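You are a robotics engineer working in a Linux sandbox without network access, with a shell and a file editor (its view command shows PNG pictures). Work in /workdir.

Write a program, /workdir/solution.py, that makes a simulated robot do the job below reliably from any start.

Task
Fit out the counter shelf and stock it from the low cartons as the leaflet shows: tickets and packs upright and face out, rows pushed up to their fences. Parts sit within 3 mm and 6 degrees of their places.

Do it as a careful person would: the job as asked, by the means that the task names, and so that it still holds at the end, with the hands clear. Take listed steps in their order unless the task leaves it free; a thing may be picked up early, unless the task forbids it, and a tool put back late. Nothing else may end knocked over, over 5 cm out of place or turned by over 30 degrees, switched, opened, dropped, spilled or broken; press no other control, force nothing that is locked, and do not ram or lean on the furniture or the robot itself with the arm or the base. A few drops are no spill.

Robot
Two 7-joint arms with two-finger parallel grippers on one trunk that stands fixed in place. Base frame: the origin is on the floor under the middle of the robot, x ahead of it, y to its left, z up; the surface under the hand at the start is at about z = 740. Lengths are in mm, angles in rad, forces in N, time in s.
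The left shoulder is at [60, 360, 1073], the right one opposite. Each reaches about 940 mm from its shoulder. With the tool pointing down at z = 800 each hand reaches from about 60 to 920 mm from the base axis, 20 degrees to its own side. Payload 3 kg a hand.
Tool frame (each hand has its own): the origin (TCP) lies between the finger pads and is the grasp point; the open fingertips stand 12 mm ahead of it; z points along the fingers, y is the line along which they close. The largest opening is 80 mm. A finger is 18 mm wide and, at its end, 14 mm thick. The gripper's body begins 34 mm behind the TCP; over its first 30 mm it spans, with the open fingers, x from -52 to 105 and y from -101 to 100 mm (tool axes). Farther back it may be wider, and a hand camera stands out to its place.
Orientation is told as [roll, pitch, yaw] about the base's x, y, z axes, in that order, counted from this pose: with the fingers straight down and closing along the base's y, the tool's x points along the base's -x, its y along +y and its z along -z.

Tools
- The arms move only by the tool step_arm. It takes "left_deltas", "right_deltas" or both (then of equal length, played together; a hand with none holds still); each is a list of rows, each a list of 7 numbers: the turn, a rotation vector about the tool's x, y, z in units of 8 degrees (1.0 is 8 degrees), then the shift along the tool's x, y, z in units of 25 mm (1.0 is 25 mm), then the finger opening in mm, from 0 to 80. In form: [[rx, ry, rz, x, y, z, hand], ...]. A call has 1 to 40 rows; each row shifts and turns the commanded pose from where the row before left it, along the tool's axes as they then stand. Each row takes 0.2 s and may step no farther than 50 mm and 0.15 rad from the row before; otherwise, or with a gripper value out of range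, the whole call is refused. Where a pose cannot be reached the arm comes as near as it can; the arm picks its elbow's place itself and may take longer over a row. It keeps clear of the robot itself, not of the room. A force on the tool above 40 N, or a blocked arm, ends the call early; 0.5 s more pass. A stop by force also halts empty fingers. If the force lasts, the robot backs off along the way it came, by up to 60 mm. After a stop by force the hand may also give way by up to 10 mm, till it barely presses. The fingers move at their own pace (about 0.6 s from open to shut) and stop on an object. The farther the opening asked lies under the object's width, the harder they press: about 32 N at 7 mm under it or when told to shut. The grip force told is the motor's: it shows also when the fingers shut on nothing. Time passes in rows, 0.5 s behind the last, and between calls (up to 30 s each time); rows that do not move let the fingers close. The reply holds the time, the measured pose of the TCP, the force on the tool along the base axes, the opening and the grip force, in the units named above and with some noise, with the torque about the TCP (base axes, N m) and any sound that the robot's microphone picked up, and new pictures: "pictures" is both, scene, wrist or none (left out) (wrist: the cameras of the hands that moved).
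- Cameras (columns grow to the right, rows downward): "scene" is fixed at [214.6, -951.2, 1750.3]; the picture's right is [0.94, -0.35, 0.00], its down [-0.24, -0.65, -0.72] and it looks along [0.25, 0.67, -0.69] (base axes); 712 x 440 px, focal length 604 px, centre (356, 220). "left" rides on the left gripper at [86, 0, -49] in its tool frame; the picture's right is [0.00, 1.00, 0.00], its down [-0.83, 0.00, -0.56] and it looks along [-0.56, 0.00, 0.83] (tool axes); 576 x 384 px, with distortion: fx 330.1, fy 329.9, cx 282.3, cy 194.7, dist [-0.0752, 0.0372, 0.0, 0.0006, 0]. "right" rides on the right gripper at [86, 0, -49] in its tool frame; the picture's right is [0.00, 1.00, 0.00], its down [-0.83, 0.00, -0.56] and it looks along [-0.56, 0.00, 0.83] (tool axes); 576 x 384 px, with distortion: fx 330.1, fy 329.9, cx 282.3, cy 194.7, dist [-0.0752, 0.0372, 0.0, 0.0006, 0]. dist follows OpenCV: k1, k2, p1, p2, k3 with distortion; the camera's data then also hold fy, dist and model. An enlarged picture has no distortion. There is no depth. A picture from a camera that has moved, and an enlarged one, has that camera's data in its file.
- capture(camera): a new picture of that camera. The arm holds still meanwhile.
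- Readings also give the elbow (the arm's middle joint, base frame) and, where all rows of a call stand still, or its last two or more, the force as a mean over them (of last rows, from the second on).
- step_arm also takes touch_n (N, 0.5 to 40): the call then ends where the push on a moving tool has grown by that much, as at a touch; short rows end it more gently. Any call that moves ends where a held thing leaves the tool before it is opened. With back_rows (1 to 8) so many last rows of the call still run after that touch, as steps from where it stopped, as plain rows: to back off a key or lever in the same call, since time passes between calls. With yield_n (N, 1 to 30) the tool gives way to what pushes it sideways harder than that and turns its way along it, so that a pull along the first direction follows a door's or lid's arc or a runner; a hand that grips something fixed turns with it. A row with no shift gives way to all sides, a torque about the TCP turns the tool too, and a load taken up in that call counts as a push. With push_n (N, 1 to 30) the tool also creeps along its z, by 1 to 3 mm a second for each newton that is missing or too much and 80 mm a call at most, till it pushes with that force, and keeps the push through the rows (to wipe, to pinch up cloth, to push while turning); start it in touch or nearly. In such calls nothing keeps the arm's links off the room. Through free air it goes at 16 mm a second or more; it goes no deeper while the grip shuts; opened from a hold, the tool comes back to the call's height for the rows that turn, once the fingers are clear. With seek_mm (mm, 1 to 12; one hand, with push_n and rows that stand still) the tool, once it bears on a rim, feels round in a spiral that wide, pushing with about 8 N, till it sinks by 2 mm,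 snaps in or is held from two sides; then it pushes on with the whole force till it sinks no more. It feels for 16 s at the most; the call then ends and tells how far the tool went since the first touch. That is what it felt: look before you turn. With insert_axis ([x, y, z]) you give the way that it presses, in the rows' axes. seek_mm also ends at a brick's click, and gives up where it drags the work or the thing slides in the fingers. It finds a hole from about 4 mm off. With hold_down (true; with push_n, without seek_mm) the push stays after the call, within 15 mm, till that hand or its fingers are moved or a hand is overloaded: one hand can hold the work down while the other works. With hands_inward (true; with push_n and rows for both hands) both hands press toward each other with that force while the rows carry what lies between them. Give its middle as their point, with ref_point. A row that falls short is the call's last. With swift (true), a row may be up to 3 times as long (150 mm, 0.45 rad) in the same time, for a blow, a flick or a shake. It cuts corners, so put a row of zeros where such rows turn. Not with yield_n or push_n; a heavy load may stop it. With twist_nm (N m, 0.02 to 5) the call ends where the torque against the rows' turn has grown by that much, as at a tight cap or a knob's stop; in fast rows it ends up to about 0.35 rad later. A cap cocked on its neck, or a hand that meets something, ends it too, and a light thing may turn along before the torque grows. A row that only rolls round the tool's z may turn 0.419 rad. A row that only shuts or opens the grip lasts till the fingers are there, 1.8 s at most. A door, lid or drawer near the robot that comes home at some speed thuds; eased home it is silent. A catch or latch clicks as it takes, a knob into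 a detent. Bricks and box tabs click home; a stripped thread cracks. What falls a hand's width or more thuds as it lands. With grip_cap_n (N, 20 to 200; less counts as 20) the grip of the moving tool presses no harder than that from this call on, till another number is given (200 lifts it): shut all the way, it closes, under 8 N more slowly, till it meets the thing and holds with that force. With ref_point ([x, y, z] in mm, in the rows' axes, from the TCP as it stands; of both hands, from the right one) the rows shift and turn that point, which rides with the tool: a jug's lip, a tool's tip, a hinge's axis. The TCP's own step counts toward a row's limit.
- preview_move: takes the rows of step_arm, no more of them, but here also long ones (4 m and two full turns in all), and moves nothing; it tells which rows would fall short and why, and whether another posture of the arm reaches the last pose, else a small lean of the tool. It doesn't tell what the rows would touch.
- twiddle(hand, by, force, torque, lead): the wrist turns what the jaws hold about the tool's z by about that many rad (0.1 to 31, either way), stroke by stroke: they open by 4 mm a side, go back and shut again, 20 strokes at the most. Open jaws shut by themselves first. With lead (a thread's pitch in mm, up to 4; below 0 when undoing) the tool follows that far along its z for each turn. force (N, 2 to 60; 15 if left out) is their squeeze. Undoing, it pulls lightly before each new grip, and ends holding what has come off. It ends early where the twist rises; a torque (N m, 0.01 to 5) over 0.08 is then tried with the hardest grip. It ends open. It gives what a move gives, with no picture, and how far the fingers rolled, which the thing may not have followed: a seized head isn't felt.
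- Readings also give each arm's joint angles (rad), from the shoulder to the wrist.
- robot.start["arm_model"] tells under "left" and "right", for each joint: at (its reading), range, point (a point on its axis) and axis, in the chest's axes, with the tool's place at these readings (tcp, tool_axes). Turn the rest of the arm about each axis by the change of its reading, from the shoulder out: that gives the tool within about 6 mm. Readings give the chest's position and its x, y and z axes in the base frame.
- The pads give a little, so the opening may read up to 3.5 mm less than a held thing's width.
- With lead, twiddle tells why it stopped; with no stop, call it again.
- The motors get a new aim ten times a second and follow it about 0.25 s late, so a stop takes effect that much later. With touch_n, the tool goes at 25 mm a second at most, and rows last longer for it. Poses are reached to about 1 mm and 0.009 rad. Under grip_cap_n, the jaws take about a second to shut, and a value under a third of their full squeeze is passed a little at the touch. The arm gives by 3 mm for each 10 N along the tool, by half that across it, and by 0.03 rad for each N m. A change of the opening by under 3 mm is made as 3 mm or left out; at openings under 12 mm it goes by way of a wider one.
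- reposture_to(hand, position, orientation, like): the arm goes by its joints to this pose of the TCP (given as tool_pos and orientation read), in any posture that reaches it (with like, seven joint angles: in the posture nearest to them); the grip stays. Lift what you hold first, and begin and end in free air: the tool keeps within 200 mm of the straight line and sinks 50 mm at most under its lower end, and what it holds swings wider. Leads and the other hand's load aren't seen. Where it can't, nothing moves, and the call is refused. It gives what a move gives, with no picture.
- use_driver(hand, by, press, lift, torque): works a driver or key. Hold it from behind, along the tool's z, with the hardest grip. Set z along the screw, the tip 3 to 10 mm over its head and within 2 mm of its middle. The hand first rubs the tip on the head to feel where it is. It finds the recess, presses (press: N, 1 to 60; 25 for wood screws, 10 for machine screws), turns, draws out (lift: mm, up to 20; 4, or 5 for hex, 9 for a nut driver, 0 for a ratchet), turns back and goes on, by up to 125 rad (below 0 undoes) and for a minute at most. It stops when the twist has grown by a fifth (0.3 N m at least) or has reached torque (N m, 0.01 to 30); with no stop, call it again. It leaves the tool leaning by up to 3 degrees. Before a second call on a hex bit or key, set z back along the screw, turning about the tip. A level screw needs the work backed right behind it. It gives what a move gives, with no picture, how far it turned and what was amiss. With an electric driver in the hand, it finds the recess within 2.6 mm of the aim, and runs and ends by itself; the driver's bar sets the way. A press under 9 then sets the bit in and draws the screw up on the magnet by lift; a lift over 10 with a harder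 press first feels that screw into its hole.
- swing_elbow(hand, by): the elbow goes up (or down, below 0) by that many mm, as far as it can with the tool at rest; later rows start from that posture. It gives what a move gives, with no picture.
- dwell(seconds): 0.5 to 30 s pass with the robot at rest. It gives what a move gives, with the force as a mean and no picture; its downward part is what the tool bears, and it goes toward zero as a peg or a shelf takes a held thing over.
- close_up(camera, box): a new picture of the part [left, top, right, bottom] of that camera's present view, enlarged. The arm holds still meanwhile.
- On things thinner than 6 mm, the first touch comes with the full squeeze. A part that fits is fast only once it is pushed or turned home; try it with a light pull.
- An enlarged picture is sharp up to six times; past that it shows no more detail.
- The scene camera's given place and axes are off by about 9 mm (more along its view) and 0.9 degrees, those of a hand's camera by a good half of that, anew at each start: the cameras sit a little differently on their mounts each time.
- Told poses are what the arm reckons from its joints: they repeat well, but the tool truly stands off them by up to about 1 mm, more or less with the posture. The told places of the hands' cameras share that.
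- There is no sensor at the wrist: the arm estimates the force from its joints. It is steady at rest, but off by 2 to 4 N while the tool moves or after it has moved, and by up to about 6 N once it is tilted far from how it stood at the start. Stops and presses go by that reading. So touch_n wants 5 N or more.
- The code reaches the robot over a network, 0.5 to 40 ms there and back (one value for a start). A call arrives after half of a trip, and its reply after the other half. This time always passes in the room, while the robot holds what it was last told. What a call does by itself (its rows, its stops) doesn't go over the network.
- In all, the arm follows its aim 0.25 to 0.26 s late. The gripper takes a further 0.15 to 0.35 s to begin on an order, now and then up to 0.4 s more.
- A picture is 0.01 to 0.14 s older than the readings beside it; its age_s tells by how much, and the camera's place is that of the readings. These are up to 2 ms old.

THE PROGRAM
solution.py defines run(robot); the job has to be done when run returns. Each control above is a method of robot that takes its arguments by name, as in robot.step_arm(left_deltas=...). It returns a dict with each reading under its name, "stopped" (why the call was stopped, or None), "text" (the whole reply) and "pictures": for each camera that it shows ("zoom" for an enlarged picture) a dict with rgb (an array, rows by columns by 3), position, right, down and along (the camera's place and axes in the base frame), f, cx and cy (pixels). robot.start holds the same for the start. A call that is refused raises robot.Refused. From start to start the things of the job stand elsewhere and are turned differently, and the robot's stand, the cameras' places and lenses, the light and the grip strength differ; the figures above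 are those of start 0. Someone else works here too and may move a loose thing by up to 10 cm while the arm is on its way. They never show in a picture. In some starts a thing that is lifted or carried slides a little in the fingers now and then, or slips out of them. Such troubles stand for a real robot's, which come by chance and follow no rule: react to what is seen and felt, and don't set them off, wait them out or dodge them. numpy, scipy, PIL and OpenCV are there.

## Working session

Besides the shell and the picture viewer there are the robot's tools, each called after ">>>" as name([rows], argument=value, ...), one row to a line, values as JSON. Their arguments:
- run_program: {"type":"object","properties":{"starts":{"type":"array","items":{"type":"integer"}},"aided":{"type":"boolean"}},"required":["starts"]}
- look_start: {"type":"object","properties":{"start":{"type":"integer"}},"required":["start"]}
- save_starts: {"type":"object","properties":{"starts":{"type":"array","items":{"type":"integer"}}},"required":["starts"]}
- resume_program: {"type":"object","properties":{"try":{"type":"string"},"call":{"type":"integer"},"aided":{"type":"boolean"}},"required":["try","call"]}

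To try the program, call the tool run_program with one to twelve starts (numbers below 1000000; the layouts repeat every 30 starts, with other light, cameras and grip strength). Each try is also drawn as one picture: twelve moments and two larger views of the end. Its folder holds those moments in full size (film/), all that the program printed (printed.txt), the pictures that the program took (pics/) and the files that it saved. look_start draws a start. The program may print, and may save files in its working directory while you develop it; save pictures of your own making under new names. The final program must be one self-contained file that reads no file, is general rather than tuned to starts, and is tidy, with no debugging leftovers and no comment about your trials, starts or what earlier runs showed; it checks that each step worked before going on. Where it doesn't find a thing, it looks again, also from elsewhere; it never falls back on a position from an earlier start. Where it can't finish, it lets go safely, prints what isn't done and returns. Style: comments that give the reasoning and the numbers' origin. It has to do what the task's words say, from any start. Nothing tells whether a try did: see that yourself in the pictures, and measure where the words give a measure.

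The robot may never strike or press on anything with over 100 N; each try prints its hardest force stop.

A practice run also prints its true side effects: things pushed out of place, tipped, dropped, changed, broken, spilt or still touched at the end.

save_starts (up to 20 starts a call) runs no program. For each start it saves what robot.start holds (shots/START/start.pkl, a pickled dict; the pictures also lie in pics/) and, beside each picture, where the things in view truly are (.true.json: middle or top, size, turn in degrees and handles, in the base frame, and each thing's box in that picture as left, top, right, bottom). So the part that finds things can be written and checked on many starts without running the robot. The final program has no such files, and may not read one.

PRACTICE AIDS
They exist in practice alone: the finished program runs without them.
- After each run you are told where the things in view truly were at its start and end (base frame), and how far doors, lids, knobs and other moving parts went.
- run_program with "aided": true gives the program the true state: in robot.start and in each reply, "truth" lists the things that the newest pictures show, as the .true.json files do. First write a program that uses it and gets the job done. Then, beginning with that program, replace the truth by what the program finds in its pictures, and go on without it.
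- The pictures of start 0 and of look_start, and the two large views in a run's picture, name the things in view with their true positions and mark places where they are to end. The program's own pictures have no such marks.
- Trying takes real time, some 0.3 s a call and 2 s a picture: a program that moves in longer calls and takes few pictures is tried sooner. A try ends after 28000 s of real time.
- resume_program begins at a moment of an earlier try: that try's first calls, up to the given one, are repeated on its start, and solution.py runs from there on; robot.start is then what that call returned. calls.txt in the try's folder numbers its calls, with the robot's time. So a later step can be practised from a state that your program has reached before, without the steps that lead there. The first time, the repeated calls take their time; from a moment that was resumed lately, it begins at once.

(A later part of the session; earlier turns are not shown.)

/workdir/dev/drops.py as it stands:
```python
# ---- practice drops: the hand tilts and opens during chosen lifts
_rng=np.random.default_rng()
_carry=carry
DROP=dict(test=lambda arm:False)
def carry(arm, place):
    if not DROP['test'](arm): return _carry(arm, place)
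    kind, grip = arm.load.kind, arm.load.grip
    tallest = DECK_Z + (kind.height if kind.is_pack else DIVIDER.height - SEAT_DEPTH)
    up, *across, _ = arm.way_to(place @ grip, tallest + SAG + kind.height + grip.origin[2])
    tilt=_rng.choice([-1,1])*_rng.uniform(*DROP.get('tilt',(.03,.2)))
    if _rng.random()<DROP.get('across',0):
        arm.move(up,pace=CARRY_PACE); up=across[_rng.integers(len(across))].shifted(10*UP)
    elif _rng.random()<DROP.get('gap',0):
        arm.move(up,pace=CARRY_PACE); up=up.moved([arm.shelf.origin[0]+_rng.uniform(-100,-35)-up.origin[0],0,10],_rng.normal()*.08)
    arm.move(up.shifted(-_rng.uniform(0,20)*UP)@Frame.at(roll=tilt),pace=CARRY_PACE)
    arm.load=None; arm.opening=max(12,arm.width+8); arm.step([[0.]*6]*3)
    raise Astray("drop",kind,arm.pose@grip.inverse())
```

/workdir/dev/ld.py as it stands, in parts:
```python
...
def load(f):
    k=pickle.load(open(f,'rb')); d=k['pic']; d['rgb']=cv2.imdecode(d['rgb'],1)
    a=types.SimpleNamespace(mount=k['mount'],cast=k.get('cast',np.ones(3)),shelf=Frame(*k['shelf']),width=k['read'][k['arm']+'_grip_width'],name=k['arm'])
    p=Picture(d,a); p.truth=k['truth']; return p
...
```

```bash
cd /workdir; cat src/60_job.py
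```

```text
# ---------------------------------------------------------------- the job

FENCE_X = -2.1             # midway between the front rail and the deck
RACK_X = -122.0            # about where the rack's middle is, from the shelf
WIDE_GAP = 102.0           # room for a lying divider and two fingers, or to turn a lying ticket
SPARES = (5, 1, -2)        # mm beside the fingers: what is wished for, and what will do
ATTEMPTS, MOVES = 5, 20    # at most: tries of one step, and moves to stand one thing up

# A lavender pack is so tall that fingers cannot push it low enough: it would tip. So it is set
# down leaning back by this much, which makes room for the front finger, and rocks upright against
# the row as the fingers leave.
LEAN = np.radians(13)

# The leaflet's stages in their order. A step tells what goes where, in the shelf's frame.
STAGES = [[(DIVIDER, DECK_DEPTH / 2, y) for y in GROOVES],
          [(kind, FENCE_X, y) for kind, y in zip((LONG_FENCE, SHORT_FENCE, LONG_FENCE), LANES)],
          [(kind, HOLDER_X, y) for kind, y in zip(TICKETS, LANES)],
          *([(kind, (i + 0.5) * kind.thickness, y) for i in range(count)]
            for kind, y, count in zip(PACKS, LANES, (3, 3, 4)))]
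STEPS = sum(STAGES, [])

# A thing that was seen to stand. Only the best sightings of a kind are sure; the others are
# kept in case one of those proves wrong.
Thing = namedtuple("Thing", "kind frame sure")


class Stray:
    """A thing that fell: where it last was, and how the moves to stand it up have gone."""

    def __init__(self, kind, frame):
        self.kind, self.frame = kind, frame
        self.moves = self.failures = 0
        self.tried = Counter()


def seat_of(kind, x, y, side=1):
    """A thing's place, in the shelf's frame. A divider may go in either way round."""
    return Frame.at(x, y, kind.height - SEAT_DEPTH * (not kind.is_pack), side * np.pi / 2 * (kind is DIVIDER))


def overlaps(kind, frame, other):
    """Whether the other frame lies so near a thing that it cannot be that of a second one."""
    return np.all(abs(frame.inverse()(other.origin)[:2]) < (kind.thickness / 2 + 12, kind.length / 2))


class Job:
    def __init__(self, robot):
        self.robot = robot
        self.arms = [Arm(robot, "left"), Arm(robot, "right")]
        self.shelf = Frame.at(500, 40, DECK_Z)
        self.active, self.parked = None, set()
        self.standing = []       # things that wait to be taken
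        self.placed = {}         # seat: the kind there, and its frame in the shelf's
        self.strays = []         # things that fell and are not stood up yet
        self.entries = Counter() # seat: how often a pack was brought there
        self.faint = set()       # kinds whose tops match only faintly in this light
        self.homes = {}          # kind: where the last one was taken from
        self.rack = None         # the rack's middle, at its floor
        self.rack_place = None   # where that was at first

    # ---- sharing the room between the arms

    def use(self, arm):
        """Sends the other arm out of the way, to its own side and with its elbow up."""
        for other in self.arms:
            if other is not arm and other not in self.parked:
                aside = hand(400, other.side * 620, 1050, -other.side * 0.8)
                try:
                    other.move(*other.way_to(aside, 950))
                except Trouble:      # it cannot rise straight up from where it is
                    other.move(aside)
                other.take_posture(ELBOW_UP)
                self.parked.add(other)
        self.parked.discard(arm)
        self.active = arm
        return arm

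    def nearest(self, *places):
        return min(self.arms, key=lambda arm: max(map(arm.stretch, places)))

    def worker(self, place):
        """The nearer arm, unless the place is too close under its shoulder."""
        return min(self.arms, key=lambda arm: max(arm.stretch(place), REACH * (arm.stretch(place) < NEAR)))

    def choose_grip(self, kind, frame, goal):
        """The arm and grip for a thing. A plate is taken off its middle, so that the camera sees
        past its end; a pack only where the arm would not reach it or its goal otherwise."""
        if kind.is_pack:
            first = self.nearest(goal if self.between_cartons(frame) else frame)
            alongs = np.array([0, 0.25, -0.25]) * kind.length
        else:
            first, alongs = self.nearest(frame, goal), [max(0, kind.length / 2 - 60)]

        def drawbacks(way):
            arm, grip = way
            return not arm.reaches(frame @ grip), arm is not first, not arm.reaches(goal @ grip)

        return min(((arm, grip_on(arm, kind, along)) for along in alongs for arm in self.arms),
                   key=drawbacks)

    # ---- finding things

    def between_cartons(self, frame):
        return abs(self.shelf.inverse()(frame.origin)[1]) < SHELF_HALF

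    def on_shelf(self, frame):
        return self.between_cartons(frame) and self.shelf.inverse()(frame.origin)[0] > -40

    def missing(self, kind):
        return sum(other is kind and (x, y) not in self.placed for other, x, y in STEPS)

    def boxes(self):
        """Boxes round all loose things whose places are known."""
        return [*(kind.box(frame) for kind, frame, sure in self.standing if sure),
                *(kind.box(self.shelf @ seat) for kind, seat in self.placed.values())]

    def forget(self, kind, frame):
        """Drops all sightings within a thing's outline."""
        self.standing = [thing for thing in self.standing if not overlaps(kind, frame, thing.frame)]

    def survey(self, packs, shift):
        """Notes roughly where all packs or all plates stand, from high above the cartons or the rack."""
        found, pictures = {kind: [] for kind in KINDS if kind.is_pack == packs and self.missing(kind)}, []
        for x, y in ((40, 370), (40, -350)) if packs else ((-135, 100), (-135, -80)):
            middle = self.shelf @ Frame([x + shift[0], y + shift[1], 0])
            arm = self.use(self.nearest(middle))
            picture = arm.look_down(middle.at_height(1150 if packs else 1100).origin,
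                                    0 if packs else arm.side * np.pi / 2)
            pictures.append(picture)
            for kind in found:
                if packs:
                    seen = vetted(picture, kind, middle.at_height(CARTON_Z + kind.height), (290, 130), 0.45, 4)
                    found[kind] += [(score, frame) for score, frame in seen
                                    if score > 1 and not self.between_cartons(frame)]
                else:       # from this far a true plate may fail its vetting, so good matches are kept too
                    seen = vetted(picture, kind, middle.at_height(RACK_Z + kind.height), (110, 230), 0.15, 10)
                    found[kind] += [(score, frame) for score, frame in seen[:5]
                                    if score > 0.2 and not self.on_shelf(frame)]
        self.standing = [thing for thing in self.standing
                         if thing.kind.is_pack and self.between_cartons(thing.frame)]
        for kind, seen in found.items():
            frames = []
            for _, frame in sorted(seen, key=lambda sighting: -sighting[0]):
                if not any(overlaps(kind, other, frame) for other in frames):
                    frames.append(frame)
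            count = self.missing(kind) - sum(thing.kind is kind for thing in self.strays + self.standing)
            self.standing += [Thing(kind, frame, rank < count) for rank, frame in enumerate(frames)]
        if not packs:
            self.rack = find_rack(pictures, self.rack, self.boxes())
            self.rack_place = self.rack_place or self.rack
        surveyed(self)

    def pick(self, kind, frame, goal):
        """Measures the thing that was seen here and takes it; returns the arm, or None if it is gone."""
        arm = None
        while frame:
            chosen, grip = self.choose_grip(kind, frame, goal)
            if chosen is arm:
                self.forget(kind, frame)
                if not self.on_shelf(frame):
                    self.homes[kind] = frame
                take(arm, kind, frame, grip)
                return arm
            arm = self.use(chosen)
            frame = inspect(arm, kind, frame, kind in self.faint)
        return None

    def fetch(self, kind, spot):
        """Finds a thing of this kind and takes it; returns the arm that holds it."""
        goal, gone = self.shelf @ spot, []

        def order(thing):
            # The front of a lane is the easiest to reach, so it gets the packs from farthest away.
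            if kind.is_pack:
                return not thing.sure, not self.on_shelf(thing.frame), -self.nearest(thing.frame).stretch(goal)
            return not thing.sure, abs(thing.frame.origin[1] - goal.origin[1]) * (self.missing(kind) > 1)

        if (self.missing(kind) <= sum(stray.kind is kind for stray in self.strays)
                and not any(thing.kind is kind and thing.sure for thing in self.standing)):
            raise Trouble("it has fallen and could not be stood up")
        for shift in (None, (0, 0), (-70, 70), (70, -70)):
            if shift:
                self.survey(kind.is_pack, shift)
            for thing in sorted((thing for thing in self.standing if thing.kind is kind), key=order):
                self.standing.remove(thing)
                arm = self.pick(kind, thing.frame, goal)
                if arm:
                    return arm
                gone.append(thing.frame)
        if not gone:
            raise Trouble("it was not found")
        self.homes[kind] = gone[0]
        raise Astray("it no longer stands where it was", kind, gone[0])

    # ---- things that fell

    def note_rack(self, rack):
        """If the rack has shifted, its slots and what stands in them have too."""
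        before, self.rack = self.rack, rack

        def followed(kind, frame):
            x, y, _ = before.inverse()(frame.origin)
            slot = self.rack @ Frame([RACK_SLOTS[abs(RACK_SLOTS - x).argmin()], y, kind.height])
            stays = kind.is_pack or self.on_shelf(frame) or np.linalg.norm(slot.origin - frame.origin) < 3
            return frame if stays else slot

        self.standing = [Thing(kind, followed(kind, frame), sure) for kind, frame, sure in self.standing]
        self.homes = {kind: followed(kind, frame) for kind, frame in self.homes.items()}

    def search(self, kind, last):
        """The frame of a stray thing, looked for where it last was and then all round there."""
        for shift in ((0, 0), (150, 0), (0, 170), (0, -170), (-150, 0)):
            near = last.shifted([*shift, 0])
            for _ in range(2):
                pictures = look_round(self.use(self.worker(near)), near)
                if not kind.is_pack:
                    self.note_rack(find_rack(pictures, self.rack, self.boxes()))
                frame = locate(pictures, kind, near, self.boxes())
                if not frame:
                    break
                middle = kind.middle(frame).origin
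                if np.linalg.norm((middle - near.origin)[:2]) < 70:
                    return frame
                near = Frame(middle, last.axes)
        return None

    def free_spot(self, arm, kind):
        """A place for a pack on the rack, which is empty by now."""
        spots = [arm.shelf @ Frame.at(RACK_X, arm.side * y, kind.height + RAILS_Z - DECK_Z, arm.side * np.pi / 2)
                 for y in (150, 90, 30, -30, -90, -150, 210, -210)]
        return min(spots, key=lambda spot: (depth_in(spot([[0, 0, -40]]), self.boxes()),
                                            not arm.reaches(spot @ grip_on(arm, kind, HANDS_APART / 2))))

    def set_aside(self, thing):
        """Moves a pack out of its carton."""
        kind, frame, _ = thing
        self.standing.remove(thing)
        arm = self.pick(kind, frame, frame)
        if not arm:
            raise Astray("it no longer stands where it was", kind, frame)
        spot = self.free_spot(arm, kind)
        stand(arm, spot)
        self.standing.append(Thing(kind, spot, True))

    def clear_out(self, carton, reach):
        """Sets aside the packs within this reach along a carton, the tallest first; returns whether
        there were any."""
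        def inside(things):
            return [thing for thing in things
                    if np.all(abs(carton.inverse()(thing.frame.origin)[:2]) < (80, reach))]

        def waiting():
            return inside(thing for thing in self.standing if thing.sure)

        others = waiting()
        for thing in others:         # the fall may have shifted them, or tipped them over as well
            self.standing.remove(thing)
            frame = inspect(self.use(self.worker(thing.frame)), thing.kind, thing.frame, thing.kind in self.faint)
            if frame:
                self.standing.append(Thing(thing.kind, frame, True))
            else:
                self.strays.append(Stray(thing.kind, thing.frame))
        for stray in inside(self.strays):
            if not stray.moves:
                others.append(stray)
                self.recover(stray)
        for _ in range(2 * len(others)):
            thing = max(waiting(), key=lambda thing: (thing.kind is LAVENDER, thing.kind.length), default=None)
            if thing and not self.make_room(thing):
                self.set_aside(thing)
        return bool(others)

    def obstacles(self, carton=None):
        """The boxes that fingers must keep out of."""
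        walls = [(carton @ Frame([x * 79, y * 159, 0]), (82 - 79 * abs(x), 162 - 159 * abs(y), 2))
                 for x, y in ((1, 0), (-1, 0), (0, 1), (0, -1)) if carton]
        floors = [(Frame(), (2000, 2000, BENCH_Z)), (self.rack.at_height(0), (*RACK_HALF, RAILS_Z)),
                  (self.shelf.at_height(0), (-LEDGE_X, SHELF_HALF, RAILS_Z)), *fittings(self.shelf),
                  (self.shelf @ Frame([DECK_DEPTH / 2, 0, -10]), (DECK_DEPTH / 2, SHELF_HALF, 10))]
        return [*self.boxes(), back_wall(self.shelf), *walls,
                *((frame.shifted(-GIVE * UP), half) for frame, half in floors)]

    def pass_back(self, stray, frame, carton=None):
        """Takes a lying thing by its top and foot, if there is room, and passes it to the other hand.
        After a miss the fingers come down a little to one side."""
        kind, arms = stray.kind, sorted(self.arms, key=lambda arm: arm.stretch(frame))
        for spare in SPARES:
            way = edge_grip(arms, kind, frame, self.obstacles(carton), spare)
            if way:
                giver, grip = way
                taker = arms[giver is arms[0]]
                take_flat(self.use(giver), kind, frame, grip.shifted([0, wrap(3 * stray.failures, 9), 0]))
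                self.parked.clear()
                hand_over(giver, taker, self.free_spot(taker, kind) if kind.is_pack else self.homes[kind])
                self.use(taker).move((taker.load.home @ taker.load.grip).at_height(VIEWS_Z), pace=CARRY_PACE)
< truncated lines 298-469 >
... is half hidden, and may seem to stand upright. A plate
        cannot do that there; a pack can, but is then about 4 mm lower than it is over its edge."""
        gap, other = self.neighbour(kind, frame)
        if abs(lean_of(frame)) > 0.3 or gap > 8:
            return frame
        if not kind.is_pack:
            lean = -0.5 * np.sign(frame.inverse()(self.homes[kind].origin)[0])
            return Frame.at(*frame.origin[:2], RACK_Z + kind.height * np.cos(lean), heading(frame), lean)
        side = np.sign(frame.inverse()(other.frame.origin)[0])
        high = press(self.active, kind, frame([-6 * side, 0, 2]), heading(frame))
        log('PROPPED', high - CARTON_Z - kind.height)
        return Frame.at(*frame.origin, heading(frame), 0.38 * side * (high > CARTON_Z + kind.height + 1))

    def make_room(self, thing):
        """Makes room for a finger beside a pack, if that is needed; returns whether it was. A taller
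        neighbour is set aside, and from any other the pack is drawn away by its end."""
        kind, frame, _ = thing
        gap, other = self.neighbour(kind, frame)
        log('GAP', gap, other and other.kind.name)
        taller = other.kind.height - kind.height if other else 0
        if gap > np.interp(taller, [-20, 0, 20], [-5, 25, 27.5]):      # a finger widens upward
            return False
        if taller > 10:
            self.set_aside(other)
        else:
            x, y, _ = frame.inverse()(other.frame.origin)
            along = np.clip(y - np.copysign(other.kind.length / 2 - 3, y), -kind.length / 3, kind.length / 3)
            shift = -np.sign(x) * (28 - gap) * frame.axes[:, 0]
            slide(self.use(self.worker(frame)), kind, frame, along, shift)
            self.standing[self.standing.index(thing)] = Thing(kind, frame.shifted(shift), True)
        return True

    def recover(self, stray):
        """Stands a stray thing up, so that it can be taken as before. One that there is no room for
        stays stray, and gets another try when its neighbours are gone."""
        kind = stray.kind
        while stray in self.strays and stray.moves < MOVES:
            stray.moves += 1
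            if not kind.is_pack and self.fell_into_slot(kind, stray.frame):
                return self.strays.remove(stray)
            frame = self.search(kind, stray.frame)
            if not frame:
                stray.moves += MOVES // 5
                raise Trouble("it is lost")
            frame = self.propped(kind, frame)
            stray.frame = kind.middle(frame)
            # A squat pack cannot rest at a small lean, so one that seems to is upright.
            upright = abs(lean_of(frame)) < (0.24 if kind in (TRAVEL, POCKET) else 0.17)
            if upright and self.stands_again(kind, frame):
                self.strays.remove(stray)
                if kind.is_pack:
                    self.make_room(self.standing[0])
                return
            if kind.is_pack:
                self.right_pack(kind, frame, stray)
            elif self.can_wait(kind, frame) or not self.right_plate(kind, frame, stray):
                return
            for arm in self.arms:
                if arm.load:
                    stray.frame = arm.load.home
                    put_back(self.use(arm), stray.frame)
            stray.failures = 0

    # ---- dividers, fences and tickets

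    def fit(self, kind, x, y):
        if (x, y) not in self.placed:
            arm = self.fetch(kind, seat_of(kind, x, y, 0))
            seat = seat_of(kind, x, y, arm.side)
            if kind in TICKETS:
                # Tickets stand near the bench's edge; they leave it before they are lifted high.
                inward = max(0, RACK_X - self.shelf.inverse()(arm.pose.origin)[0])
                arm.move(arm.pose.shifted(SAG * UP), arm.pose.shifted([inward, 0, SAG]), pace=CARRY_PACE)
            # A divider ends at the back wall, so it comes down past the wall a little in front of it.
            hover = seat.shifted([-6.0 if kind is DIVIDER else 0, 0, SEAT_DEPTH + SAG])
            carry(arm, arm.shelf @ hover)
            if arm.feel(arm.shelf @ hover @ arm.load.grip, touch_n=8):
                raise Trouble("something is in the way of its slot")
            boxes = [other.box(arm.shelf @ place) for other, place in [*self.placed.values(), (kind, hover)]]
            place = shelf_in(arm.look(), boxes) @ seat
            held(arm, kind, 'carried')
            if not slot_in(arm, place, 2):
                raise Trouble("it did not go into its slot")
            let_go(arm)
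            self.placed[x, y] = kind, seat
        self.straighten(*self.placed[x, y])

    def straighten(self, kind, seat):
        """A slot has play, and a plate that is let go may tip over to one side of it."""
        arm = self.use(self.worker(self.shelf @ seat))
        place = arm.shelf @ seat
        for attempt in range(8):
            lean, high = gauge(arm, kind, place)
            # With one end on the lowest rim a plate's middle is 4.5 mm up; the play is under 6 mm.
            if not -5 < high < 3.5 or abs(lean) > 7.5:
                raise Astray("it does not sit in its slot", kind, place)
            if abs(lean) < 2.7 + 0.1 * attempt:
                return
            nudge(arm, kind, place, lean)
        raise Trouble("it leans in its slot")

    # ---- packs

    def check_row(self, arm, kind, seats):
        """Checks that packs stand at these seats; returns how far off its seat the last one is. A pack
        may be hard to make out from above its neighbour, in the gripper's shadow; then it gets a picture
        of its own."""
        offsets = []
        for i, seat in enumerate(reversed(seats)):
            place = arm.shelf @ seat
            for aside in (None, 0, 25)[1 - i % 2:]:
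                if aside is not None:
                    picture = arm.look_down(place([0, arm.side * aside, VIEW_HEIGHT]))
                score, seen = sightings(picture, kind, place, (kind.thickness / 3, 8), 0.08)[0]
                off = place.inverse() @ seen
                log('row', arm.robot.n, round(score, 2), off.origin, round(np.degrees(off.yaw), 1))
                if score > 0.22 and abs(off.yaw) < 0.2:
                    break
            else:
                raise Astray("it does not stand in its row", kind, place)
            offsets.append(off.origin)
        lane(arm, kind)
        return offsets[0]

    def push(self, kind, seat, gap):
        """Pushes a pack up to its seat from behind, with the fingers spread and as low as the
        gripper's body allows. The hand leans back a little, so that only the tips touch."""
        back, y = seat.origin[0] + kind.thickness / 2, seat.origin[1]
        arm = self.use(self.nearest(self.shelf @ seat))
        low, behind = kind.height - 43, back + gap + 4
        lean = 0.06 if arm.excess(arm.shelf @ hand(behind + 11, y, 100, 0, 0.14)) else 0.14

        def tips(x, z):
            return arm.shelf @ hand(x, y, z, 0, lean) @ Frame([-9, 0, -TIP])

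        arm.opening = 0.4 * kind.length
        way = [tips(behind, low)]
        if behind > DECK_DEPTH - 24:
            # Too near the back wall for the fingers: they make room while they go down.
            behind = max(behind - 2, DECK_DEPTH - 23)
            way = [tips(behind, kind.height - 16), tips(DECK_DEPTH - 26, min(kind.height - 22, WALL_HEIGHT + 3)),
                   tips(DECK_DEPTH - 28, low)]
        arm.move(*arm.way_to(tips(behind, kind.height + 20)))
        if arm.feel(*way, touch_n=8) and arm.pose.origin[2] > way[-1].origin[2] + 6:
            raise Trouble("the fingers did not get behind the row")
        arm.feel(tips(back + 0.3, low), pace=3, touch_n=8)
        log('pushed', arm.pose.origin - tips(back, low).origin)
        arm.move(arm.pose.shifted([3, 0, 2]), arm.pose.shifted([6, 0, 58]), pace=12)

    def stock(self, kind, x, y):
        seat = Frame([x, y, kind.height])
        row = sorted(key for key, (other, _) in self.placed.items() if other is kind and key[0] < x)
        if len(row) < x // kind.thickness:
            raise Trouble("a pack in front of it is missing")
        if (x, y) not in self.placed:
            slack = self.placed[row[-1]][1].origin[0] - row[-1][0] if row else 0
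            spot = seat.shifted([slack + FINGER_GAP if row else 0, 0, 0])
            leant = seat.shifted([0.3 * len(row), 0, 0]) @ leaning(kind, LEAN)
            leans = kind is LAVENDER and bool(row)
            arm = self.fetch(kind, leant.shifted([slack + 3, 0, 0]) if leans else spot)
            if not arm.reaches(self.shelf @ spot @ arm.load.grip) and kind is not LAVENDER:
                # Too far for this arm: the other takes over from the right lane, which is still empty.
                relay = arm.shelf @ Frame([kind.thickness / 2 + 8, LANES[2], kind.height])
                stand(arm, relay)
                self.standing.append(Thing(kind, relay, True))
                arm = self.fetch(kind, spot)
            # It comes in from behind, so as not to graze what is in front. A lane leaves 4 mm at each
            # end of it, so after a miss it comes in a little to one side, and then to the other.
            entry = (3 if row else 5, wrap(2 * self.entries[x, y], 6))
            self.entries[x, y] += 1
            if leans and not arm.excess(arm.shelf @ leant.shifted([slack + 3, 0, 0]) @ arm.load.grip):
                stand(arm, arm.shelf @ leant, entry, slack)
                self.close_up(kind, [*row, (x, y)])
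            else:
                stand(arm, arm.shelf @ spot.shifted([0 if row else 0.5, 0, 0]), entry)
                self.placed[x, y] = kind, spot
        self.line_up(kind, [*row, (x, y)])

    def line_up(self, kind, row):
        """Sees that the last pack of a row is in the middle of its lane and pushed up to the others."""
        seat = Frame([*row[-1], kind.height])
        for attempt in range(5):
            arm = self.use(self.active or self.nearest(self.shelf @ seat))
            spots = [self.placed[key][1] for key in row]
            top = spots[-1].origin + self.check_row(arm, kind, spots)
            gap, aside, _ = top - seat.origin
            if abs(aside) > 2.2 and attempt < 2:
                arm = self.use(self.worker(self.shelf @ seat))
                shift = -(aside + 0.7 * np.sign(aside)) * arm.shelf.axes[:, 1]      # arm and pads give a little
                haul(arm, kind, arm.shelf(top), arm.shelf.yaw, shift)
            elif gap < 2 or (kind is LAVENDER and len(row) < 4):
                return
            else:
                self.push(kind, seat, gap)
                self.close_up(kind, row)
        raise Trouble("its row is not pushed up to the fence")

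    def close_up(self, kind, row):
        self.placed.update({key: (kind, Frame([*key, kind.height])) for key in row})

    # ---- carrying on after trouble

    def free_hands(self):
        """Puts back what a hand holds, and takes both arms out of the way."""
        for arm in sorted(self.arms, key=lambda arm: bool(arm.load)):
            if arm.load:
                # A pack may have swung in the fingers; on the open rack it comes level again.
                kind = arm.load.kind
                home = self.free_spot(arm, kind) if kind.is_pack else arm.load.home
                put_back(self.use(arm), home)
                raise Astray("it was put back", kind, home)
            if arm not in self.parked:
                arm.opening = max(arm.opening, arm.width + 4 * (arm.read("grip_force") > 5))
                arm.feel(arm.within_reach(arm.pose.at_height(max(arm.pose.origin[2], CLEAR_Z))), pace=12)
        self.use(None)

    def attempt(self, action, stray=None):
        """Runs the action; returns what went wrong, or None. After trouble the hands are freed,
        and a thing that went astray is noted, unless it is the stray one that was being seen to."""
        problem = None
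        for act in (action, *[self.free_hands] * 3):
            try:
                act()
                break
            except Astray as astray:
                log('ASTRAY', astray); print('\n', self.robot.n, end=' ')
                print(f"Seeing to the {astray.kind.name}: {astray}")
                problem = problem or astray
                if not stray or stray.kind is not astray.kind:
                    stray = Stray(astray.kind, astray.frame)
                    self.strays.append(stray)
                stray.frame = astray.frame
                self.placed = {key: (kind, seat) for key, (kind, seat) in self.placed.items()
                               if np.linalg.norm(self.shelf(seat.origin) - astray.frame.origin) > 8}
            except (Trouble, self.robot.Refused) as trouble:
                log('TROUBLE', trouble); print('', self.robot.n, end=' ')
                print(f"Setback: {trouble}")
                problem = problem or trouble
        return problem

    def gather(self, kind):
        """Sees to the stray things of a kind, the least handled first, and again after trouble."""
        for _ in range(3):
            strays = [stray for stray in self.strays if stray.kind is kind]
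            for stray in sorted(strays, key=lambda stray: stray.moves):
                stray.failures += bool(self.attempt(lambda: self.recover(stray), stray))
            if strays and not kind.is_pack and not any(stray in self.strays for stray in strays):
                self.attempt(self.return_rack)
            if not any(stray.failures and stray in self.strays for stray in strays):
                return

    def do(self, kind, x, y):
        """One step of the leaflet, tried again after trouble; returns what went wrong, or None."""
        for _ in range(ATTEMPTS):
            log('=====', kind.name, x, y)
            self.gather(kind)
            problem = self.attempt(lambda: (self.stock if kind.is_pack else self.fit)(kind, x, y))
            if not problem:
                break
        return problem

    def begin(self):
        for arm in self.arms:
            calibrate(self.use(arm))
            self.shelf, self.rack = arm.shelf, (arm.shelf @ Frame([RACK_X, 0, 0])).at_height(RACK_Z)

    def run(self):
        problem = self.attempt(self.begin) and self.attempt(self.begin)
        problems = dict.fromkeys(STEPS, problem or "its turn did not come")
        for stage in [] if problem else STAGES:
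            for step in 2 * stage:      # a second go, with the rest of the stage out of the way
                if problems[step] or step[1:] not in self.placed:
                    problems[step] = self.do(*step)
        self.attempt(lambda: self.use(None))
        for (kind, x, y), problem in problems.items():
            if problem or (x, y) not in self.placed:
                print(f"Not done: the {kind.name} at ({x:.0f}, {y:.0f}) on the shelf:",
                      problem or "it did not stay in its place")


def run(robot):
    Job(robot).run()
```

```bash
cd /workdir; cat > dev/lanes2.py <<'EOF'
import sys,glob,json,cv2,numpy as np
ims=[]
for d in sorted(glob.glob(f'/workdir/runs/{sys.argv[1]}*')):
    js=[(f,json.load(open(f))) for f in sorted(glob.glob(d+'/pics/*.json')) if 'scene' not in f and 'true' not in f]
    js=[(f,j) for f,j in js if j['along'][2]<-0.99]
    y0=js[-1][1]['position'][1]; x0=js[-1][1]['position'][0]
    row=[]
    for dy in (260,130,0):
        f,j=[(f,j) for f,j in js if abs(j['position'][1]-y0-dy)<40 and abs(j['position'][0]-x0)<70][-1]
        im=cv2.imread(f[:-4]+'png')
        z=j['position'][2]-155
        xs=np.arange(x0+95,x0-85,-.9); ys=np.arange(y0+dy+72,y0+dy-72,-.9)
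        P=np.stack([*np.meshgrid(xs,ys,indexing='ij'),np.full((len(xs),len(ys)),z)],-1)-j['position']
        a=P@np.array(j['right'])/(P@np.array(j['along'])); b=P@np.array(j['down'])/(P@np.array(j['along']))
        r=a*a+b*b; k=1+j['dist'][0]*r+j['dist'][1]*r*r
        o=cv2.remap(im,(a*k*j['f']+j['cx']).astype('f4'),(b*k*j['fy']+j['cy']).astype('f4'),1)
        o=(255*(o/255.)**0.7).astype('u1')
        cv2.putText(o,f.split('/')[-1][:3],(2,14),0,.45,(0,255,0),1)
        row.append(o[:200,:160])
    im=np.hstack(row).copy(); cv2.putText(im,d.split('start')[1],(2,195),0,.6,(0,255,255),2); ims.append(im)
cv2.imwrite('view/a.jpg',np.vstack([np.hstack(ims[i:i+3]) for i in range(0,len(ims),3)]),[1,90])
EOF
python3 dev/lanes2.py 071
```

```text
(no output)
```

View /workdir/view/a.jpg

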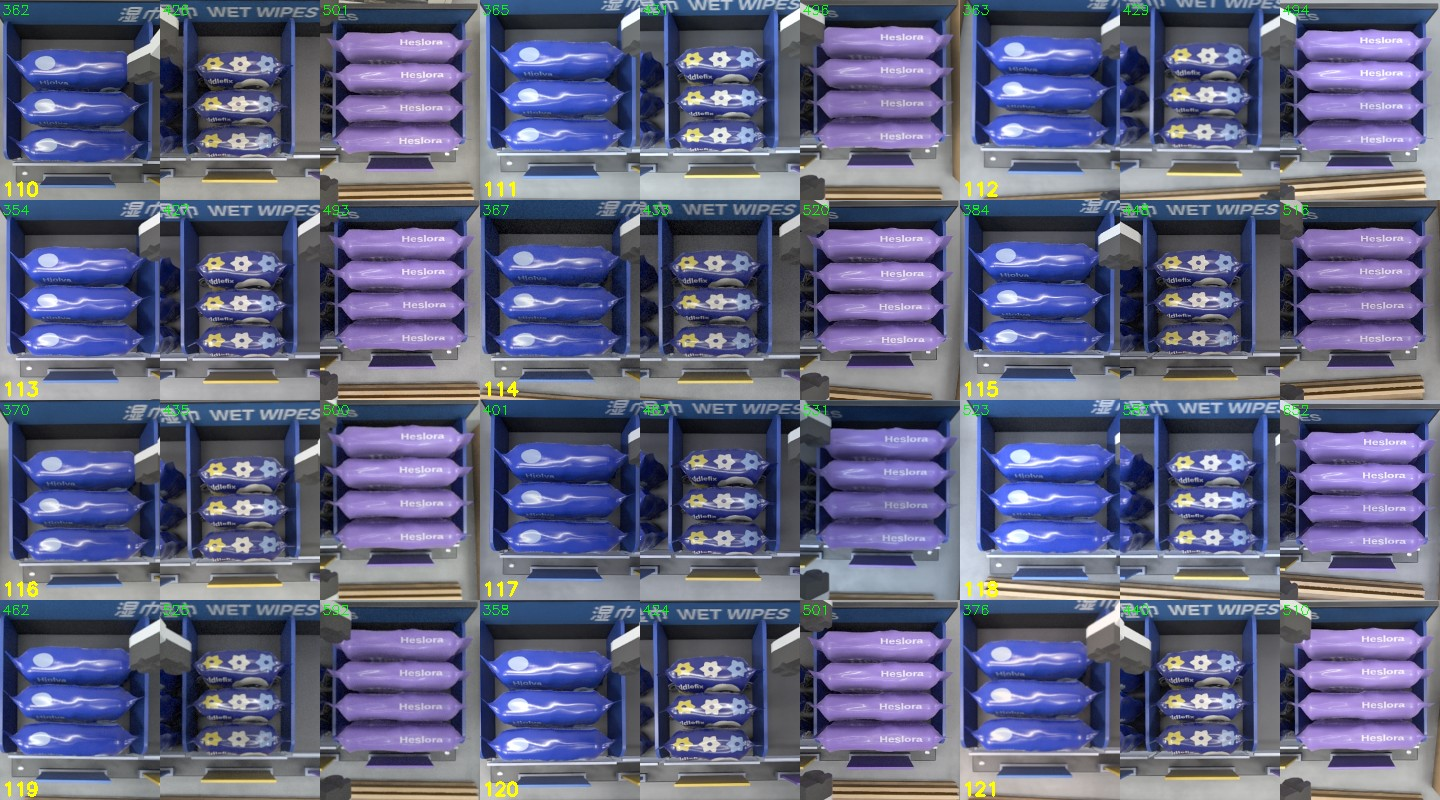

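```bash
cd /workdir; cat > dev/tick.py <<'EOF'
import sys,glob,json,cv2,numpy as np
rows=[]
for s in (116,117,118):
    d=f'/workdir/runs/071_start{s}'
    js=[(f,json.load(open(f))) for f in sorted(glob.glob(d+'/pics/*.json')) if 'scene' not in f and 'true' not in f]
    last=[j for f,j in js if j['along'][2]<-0.99][-1]
    print(s,last['position'])
    for f,j in js:
        n=int(f.split('/')[-1][:3])
        if 150<n<460: print('  ',f.split('/')[-1],j['position'],np.round(j['along'],2))
EOF
python3 dev/tick.py | awk '/^118/{p=1} p' | head -120; grep -nE "log\(|surveyed|held\(|lane\(|open\(|pickle|truth|imwrite|start [0-9]|run [0-9]" solution.py; grep -n "print(" solution.py; python3 -m pyflakes solution.py; head -30 solution.py
```

```text
118 [559.9, -76.0, 1010.1]
   156_left.json [512.5, 277.4, 860.5] [ 0.   -0.57 -0.82]
   163_left.json [514.6, 175.8, 951.6] [ 0. -0. -1.]
   165_left.json [574.1, 176.2, 952.0] [ 0. -0. -1.]
   167_left.json [381.5, 49.0, 941.2] [-0.  0. -1.]
   176_left.json [512.8, 136.5, 860.8] [ 0.   -0.56 -0.83]
   184_left.json [514.9, 46.3, 951.3] [-0. -0. -1.]
   186_left.json [574.5, 45.6, 952.3] [ 0.    0.01 -1.  ]
   191_right.json [368.7, -91.1, 945.1] [ 0.  0. -1.]
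   199_right.json [514.4, -175.4, 861.2] [ 0.    0.56 -0.83]
   206_right.json [512.8, -76.4, 954.8] [ 0. -0. -1.]
   208_right.json [572.0, -76.9, 955.1] [ 0. -0. -1.]
   213_left.json [343.3, -73.3, 951.2] [-0. -0. -1.]
   222_left.json [488.4, 266.2, 868.5] [ 0.   -0.56 -0.83]
   229_left.json [488.8, 175.6, 960.0] [ 0. -0. -1.]
   231_left.json [549.6, 175.6, 959.6] [-0.01  0.   -1.  ]
   233_left.json [356.2, 175.8, 949.6] [-0. -0. -1.]
   246_left.json [491.3, 46.7, 960.1] [-0. -0. -1.]
   248_left.json [487.3, 51.1, 960.4] [ 0.  0. -1.]
   250_left.json [475.4, 76.7, 959.1] [ 0.   -0.01 -1.  ]
   253_left.json [465.6, 78.8, 959.2] [-0.    0.01 -1.  ]
   255_left.json [489.7, 46.4, 998.4] [-0.  0. -1.]
   257_left.json [609.4, 47.0, 997.9] [ 0. -0. -1.]
   259_left.json [490.0, 117.5, 997.7] [-0. -0. -1.]
   261_left.json [370.1, 47.4, 997.7] [ 0. -0. -1.]
   263_left.json [489.9, -23.6, 997.2] [ 0.  0. -1.]
   271_left.json [441.7, 66.9, 996.9] [-0. -0. -1.]
   273_left.json [559.4, 66.5, 997.9] [-0. -0. -1.]
   275_left.json [440.1, 135.2, 998.1] [ 0.    0.01 -1.  ]
   277_left.json [320.4, 66.6, 998.0] [ 0. -0. -1.]
   279_left.json [440.8, -3.3, 997.2] [-0. -0. -1.]
   291_left.json [439.2, 65.7, 997.8] [ 0. -0. -1.]
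   294_left.json [558.1, 66.0, 997.2] [-0. -0. -1.]
   296_left.json [438.5, 134.7, 997.5] [-0. -0. -1.]
   298_left.json [318.8, 65.1, 998.6] [-0. -0. -1.]
   300_left.json [438.0, -3.8, 997.4] [ 0.01  0.   -1.  ]
   312_left.json [437.6, 66.2, 997.3] [-0. -0. -1.]
   314_left.json [559.2, 66.0, 997.6] [-0. -0. -1.]
   316_left.json [437.8, 135.4, 997.3] [ 0.  0. -1.]
   318_left.json [318.1, 65.1, 998.1] [ 0.  0. -1.]
   320_left.json [438.5, -4.1, 997.4] [-0.  0. -1.]
   332_left.json [437.9, 65.5, 997.4] [-0.  0. -1.]
   334_left.json [558.0, 64.6, 998.0] [ 0. -0. -1.]
   336_left.json [438.4, 134.8, 997.8] [-0.  0. -1.]
   338_left.json [317.4, 65.0, 997.9] [ 0.01 -0.   -1.  ]
   340_left.json [439.0, -4.2, 997.3] [-0. -0. -1.]
   348_left.json [439.7, 66.1, 998.0] [-0.01 -0.   -1.  ]
   350_left.json [558.5, 64.7, 997.5] [-0.  0. -1.]
   352_left.json [437.8, 135.0, 997.8] [-0.  0. -1.]
   354_left.json [318.4, 65.3, 997.9] [ 0.01 -0.   -1.  ]
   356_left.json [439.0, -4.8, 997.4] [-0. -0. -1.]
   364_left.json [433.1, 65.8, 997.9] [-0.01  0.   -1.  ]
   366_left.json [552.2, 66.2, 998.6] [ 0. -0. -1.]
   368_left.json [431.7, 135.6, 997.3] [ 0.  0. -1.]
   370_left.json [311.6, 66.2, 998.0] [ 0.  0. -1.]
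   372_left.json [431.8, -5.6, 997.0] [ 0.  0. -1.]
   400_left.json [359.7, 176.2, 949.8] [ 0. -0. -1.]
   402_left.json [362.0, 174.3, 949.8] [ 0. -0. -1.]
   404_left.json [362.8, 173.9, 950.0] [-0.01  0.   -1.  ]
   406_left.json [422.4, 169.6, 949.6] [ 0.  0. -1.]
   408_left.json [363.1, 173.7, 948.8] [ 0.  0. -1.]
   418_left.json [488.7, 136.8, 869.0] [-0.   -0.57 -0.82]
   425_left.json [489.2, 45.6, 960.3] [ 0. -0. -1.]
   427_left.json [550.1, 45.8, 959.4] [-0.  0. -1.]
   431_right.json [347.0, 59.8, 954.6] [-0.  0. -1.]
   434_right.json [353.5, 59.7, 953.3] [-0. -0. -1.]
   443_right.json [490.1, -164.5, 868.8] [ 0.    0.57 -0.82]
   449_right.json [488.4, -76.0, 963.9] [-0. -0. -1.]
   451_right.json [547.1, -76.4, 962.6] [-0. -0. -1.]
   455_left.json [556.2, 416.9, 1147.7] [ 0.01  0.   -1.  ]
666:    off = np.log(rgb + 8) - np.log(np.minimum(gain.clip(1, 2.5) * colour, 255) + 8)
668:    brighter = np.log(rgb + 8).mean(-1) - np.log(colour + 8).mean()
686:    shades = np.log(lines[1:4].mean(0) + 8)
700:    edges = np.linalg.norm(5 * gaussian_filter1d(np.log(shades + 8), 2, 0, order=1), axis=1).clip(0, 0.6)
2169:                print(f"Seeing to the {astray.kind.name}: {astray}")
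2178:                print(f"Setback: {trouble}")
2217:                print(f"Not done: the {kind.name} at ({x:.0f}, {y:.0f}) on the shelf:",
"""Fits out the counter shelf and stocks it, in the leaflet's order: four dividers, three fences,
three tickets, and then a row each of travel, pocket and lavender packs.

Everything is measured with the hand cameras. Each arm first looks at the shelf from several sides,
which tells both where the shelf is and how its camera sits on the mount. A thing is found from high
up, measured from straight above just before it is taken, set down by touch, and checked in its place.
Whatever falls is looked for, stood up again and taken anew.

"Plates" are the dividers, fences and tickets. Lengths are in mm, angles in rad and forces in N. The
robot's figures are from its description; those of the furniture and the things were measured on them.
"""
from collections import Counter, namedtuple

import cv2
import numpy as np
from scipy.ndimage import gaussian_filter, gaussian_filter1d, map_coordinates, maximum_filter1d
from scipy.optimize import least_squares, minimize
from scipy.spatial.transform import Rotation

# ---------------------------------------------------------------- geometry

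UP = np.array([0.0, 0.0, 1.0])


class Frame:
    """A rigid placement: an origin, and a matrix whose columns are its axes."""

    def __init__(self, origin=(0, 0, 0), axes=None):
        self.origin = np.array(origin, float)
        self.axes = np.eye(3) if axes is None else np.array(axes, float)
python3.13: No module named pyflakes
```

```bash
cd /workdir; python3 - <<'EOF'
import cv2,json,glob,numpy as np
def rect(d,n,x,yc,z0,z1):
    f=glob.glob(f'runs/{d}/pics/{n:03d}_*.json')[0]; j=json.load(open(f)); im=cv2.imread(f[:-4]+'png')
    zs=np.arange(z1,z0,-.33); ys=np.arange(yc+55,yc-55,-.33)
    Z,Y=np.meshgrid(zs,ys,indexing='ij'); P=np.stack([np.full_like(Y,x),Y,Z],-1)-j['position']
    w=P@np.array(j['along']); a=P@np.array(j['right'])/w; b=P@np.array(j['down'])/w
    r=a*a+b*b; k=1+j['dist'][0]*r+j['dist'][1]*r*r
    return cv2.remap(im,(a*k*j['f']+j['cx']).astype('f4'),(b*k*j['fy']+j['cy']).astype('f4'),cv2.INTER_CUBIC)
ims=[]
for n in (370,406,427):
    f=glob.glob(f'runs/071_start118/pics/{n:03d}_*.png')[0]; ims.append(cv2.imread(f))
for d,k in (('118',8),('117',6),('117',7)):
    f=sorted(glob.glob(f'runs/071_start{d}/film/*'))[k]; im=cv2.imread(f)[130:350,200:530]; ims.append(cv2.resize(im,(576,384),interpolation=cv2.INTER_CUBIC))
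cv2.imwrite('view/a.jpg',np.vstack([np.hstack(ims[:3]),np.hstack(ims[3:])]),[1,92])
EOF
cat dev/x.sh; ls dev; cat build.sh
```

```text
#!/bin/sh
# x.sh EXPFILE : build an experiment
cd /workdir; cat src/*.py dev/debug.py dev/resume.py dev/drops.py $1 > solution.py; python3 -m py_compile solution.py
ba0.py
ba1.py
base.py
calls.sh
cat.py
chk.py
data.py
debug.py
drops.py
ed.py
ends.py
ev1.py
ev10.py
ev11.py
ev12.py
ev13.py
ev14.py
ev15.py
ev16.py
ev17.py
ev18.py
ev19.py
ev2.py
ev20.py
ev21.py
ev22.py
ev3.py
ev4.py
ev5.py
ev6.py
ev7.py
ev8.py
ev9.py
exp1.py
exp10.py
exp11.py
exp11_ok.py
exp12.py
exp13.py
exp14.py
exp15.py
exp16.py
exp17.py
exp18.py
exp19.py
exp2.py
exp3.py
exp4.py
exp5.py
exp6.py
exp7.py
exp8.py
exp9.py
fake.py
geo.py
harvest.py
harvest2.py
harvest3.py
ik.py
lanes.py
lanes2.py
last.py
ld.py
lg.sh
lg2.sh
lights.py
load.py
m2.py
mkprint.py
mo.py
mol.sh
mont.py
moved.py
quad.py
resume.py
rows.pk
shape.py
skins.pk
skins2.pk
src_v1
tick.py
x.sh
#!/bin/sh
# ./build.sh [debug]
cd /workdir
if [ -n "$1" ]; then cat src/*.py dev/debug.py > solution.py
else cat src/*.py | grep -v '^ *\(log\|held\|lane\|located\|surveyed\)(' > solution.py; fi
python3 -m py_compile solution.py
```

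View /workdir/view/a.jpg

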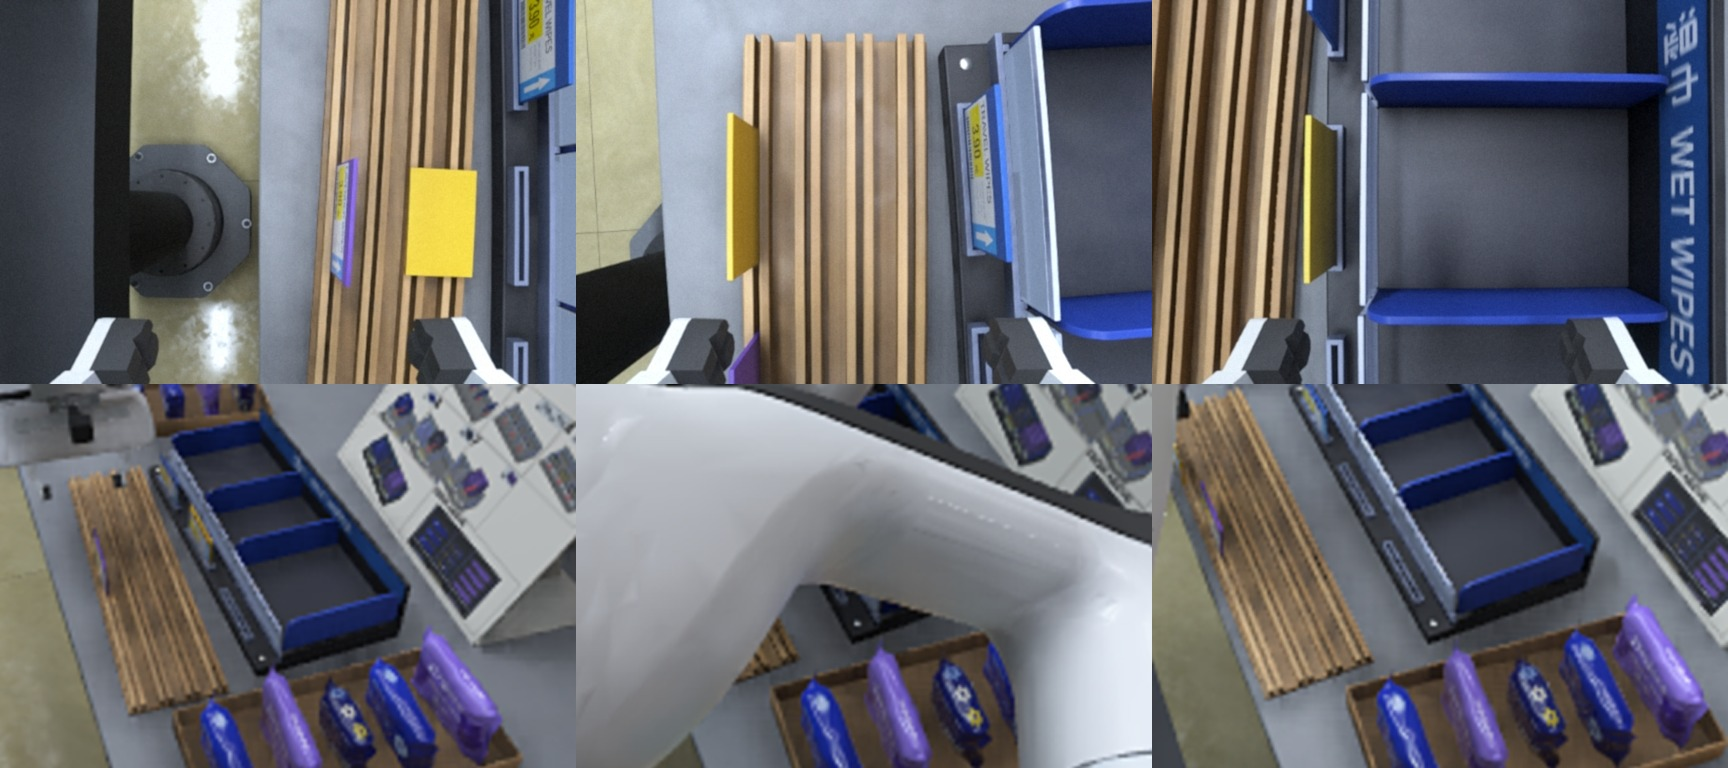

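```bash
cd /workdir; python3 - <<'EOF'
import cv2,json,glob,numpy as np
ims=[]
for s in (116,117,118):
    d=f'runs/071_start{s}'
    js=[(f,json.load(open(f))) for f in sorted(glob.glob(d+'/pics/*.json')) if 'scene' not in f and 'true' not in f]
    x0,y0,_=[j for f,j in js if j['along'][2]<-0.99][-1]['position']
    f,j=[(f,j) for f,j in js if j['position'][0]<x0-120 and j['along'][2]<-.99][-1]
    print(s,f,j['position'],x0,y0)
    im=cv2.imread(f[:-4]+'png')
    im=cv2.rotate(im,cv2.ROTATE_90_CLOCKWISE if j['right'][0]<0 else cv2.ROTATE_90_COUNTERCLOCKWISE)
    im=cv2.resize(im[:330],None,fx=1.5,fy=2,interpolation=cv2.INTER_CUBIC); cv2.putText(im,str(s),(5,650),0,.8,(0,255,255),2); ims.append(im)
cv2.imwrite('view/a.jpg',np.hstack(ims),[1,92])
EOF
```

```text
116 runs/071_start116/pics/454_right.json [364.9, 340.3, 985.5] 566.2 -126.3
117 runs/071_start117/pics/354_right.json [356.7, -274.2, 950.8] 511.3 -79.0
118 runs/071_start118/pics/477_right.json [401.8, -273.1, 965.2] 559.9 -76.0
```

View /workdir/view/a.jpg

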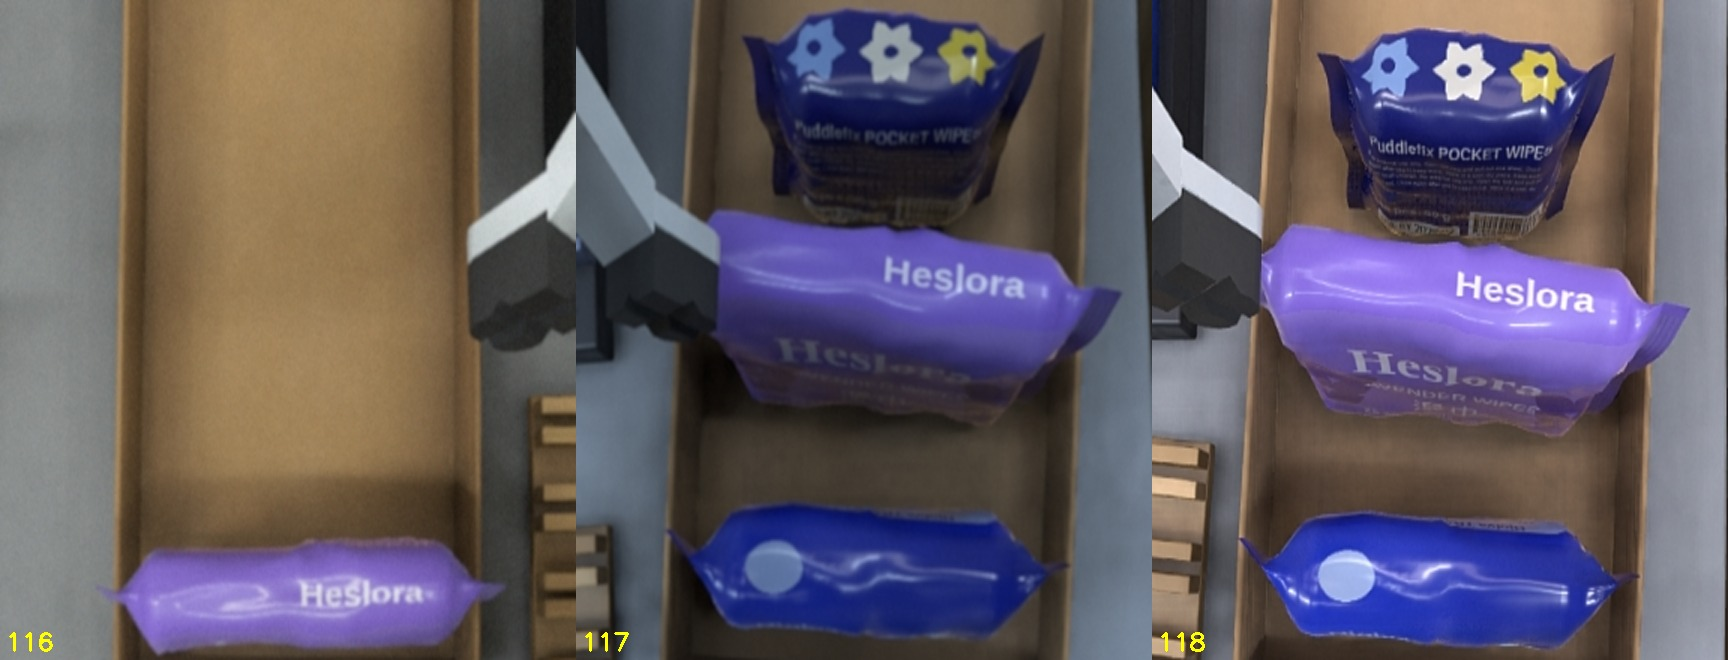

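```bash
cd /workdir; python3 - <<'EOF'
import cv2,json,glob,numpy as np
ims=[]
for s in (116,117,118):
    d=f'runs/071_start{s}'
    js=[(f,json.load(open(f))) for f in sorted(glob.glob(d+'/pics/*.json')) if 'scene' not in f and 'true' not in f]
    x0,y0,_=[j for f,j in js if j['along'][2]<-0.99][-1]['position']
    f,j=[(f,j) for f,j in js if j['position'][0]<x0-110 and j['along'][2]<-.99 and abs(j['right'][0])>.95 and abs(j['position'][1]-y0-130)<200][-1]
    print(s,f,j['position'],x0,y0)
    im=cv2.imread(f[:-4]+'png')
    im=cv2.rotate(im,cv2.ROTATE_90_CLOCKWISE if j['right'][0]<0 else cv2.ROTATE_90_COUNTERCLOCKWISE)
    im=cv2.resize(im[:330],None,fx=1.5,fy=2,interpolation=cv2.INTER_CUBIC); cv2.putText(im,str(s),(5,650),0,.8,(0,255,255),2); ims.append(im)
cv2.imwrite('view/a.jpg',np.hstack(ims),[1,92])
EOF
```

```text
116 runs/071_start116/pics/261_right.json [337.2, 4.7, 953.4] 566.2 -126.3
117 runs/071_start117/pics/281_right.json [318.6, 191.1, 940.9] 511.3 -79.0
118 runs/071_start118/pics/434_right.json [353.5, 59.7, 953.3] 559.9 -76.0
```

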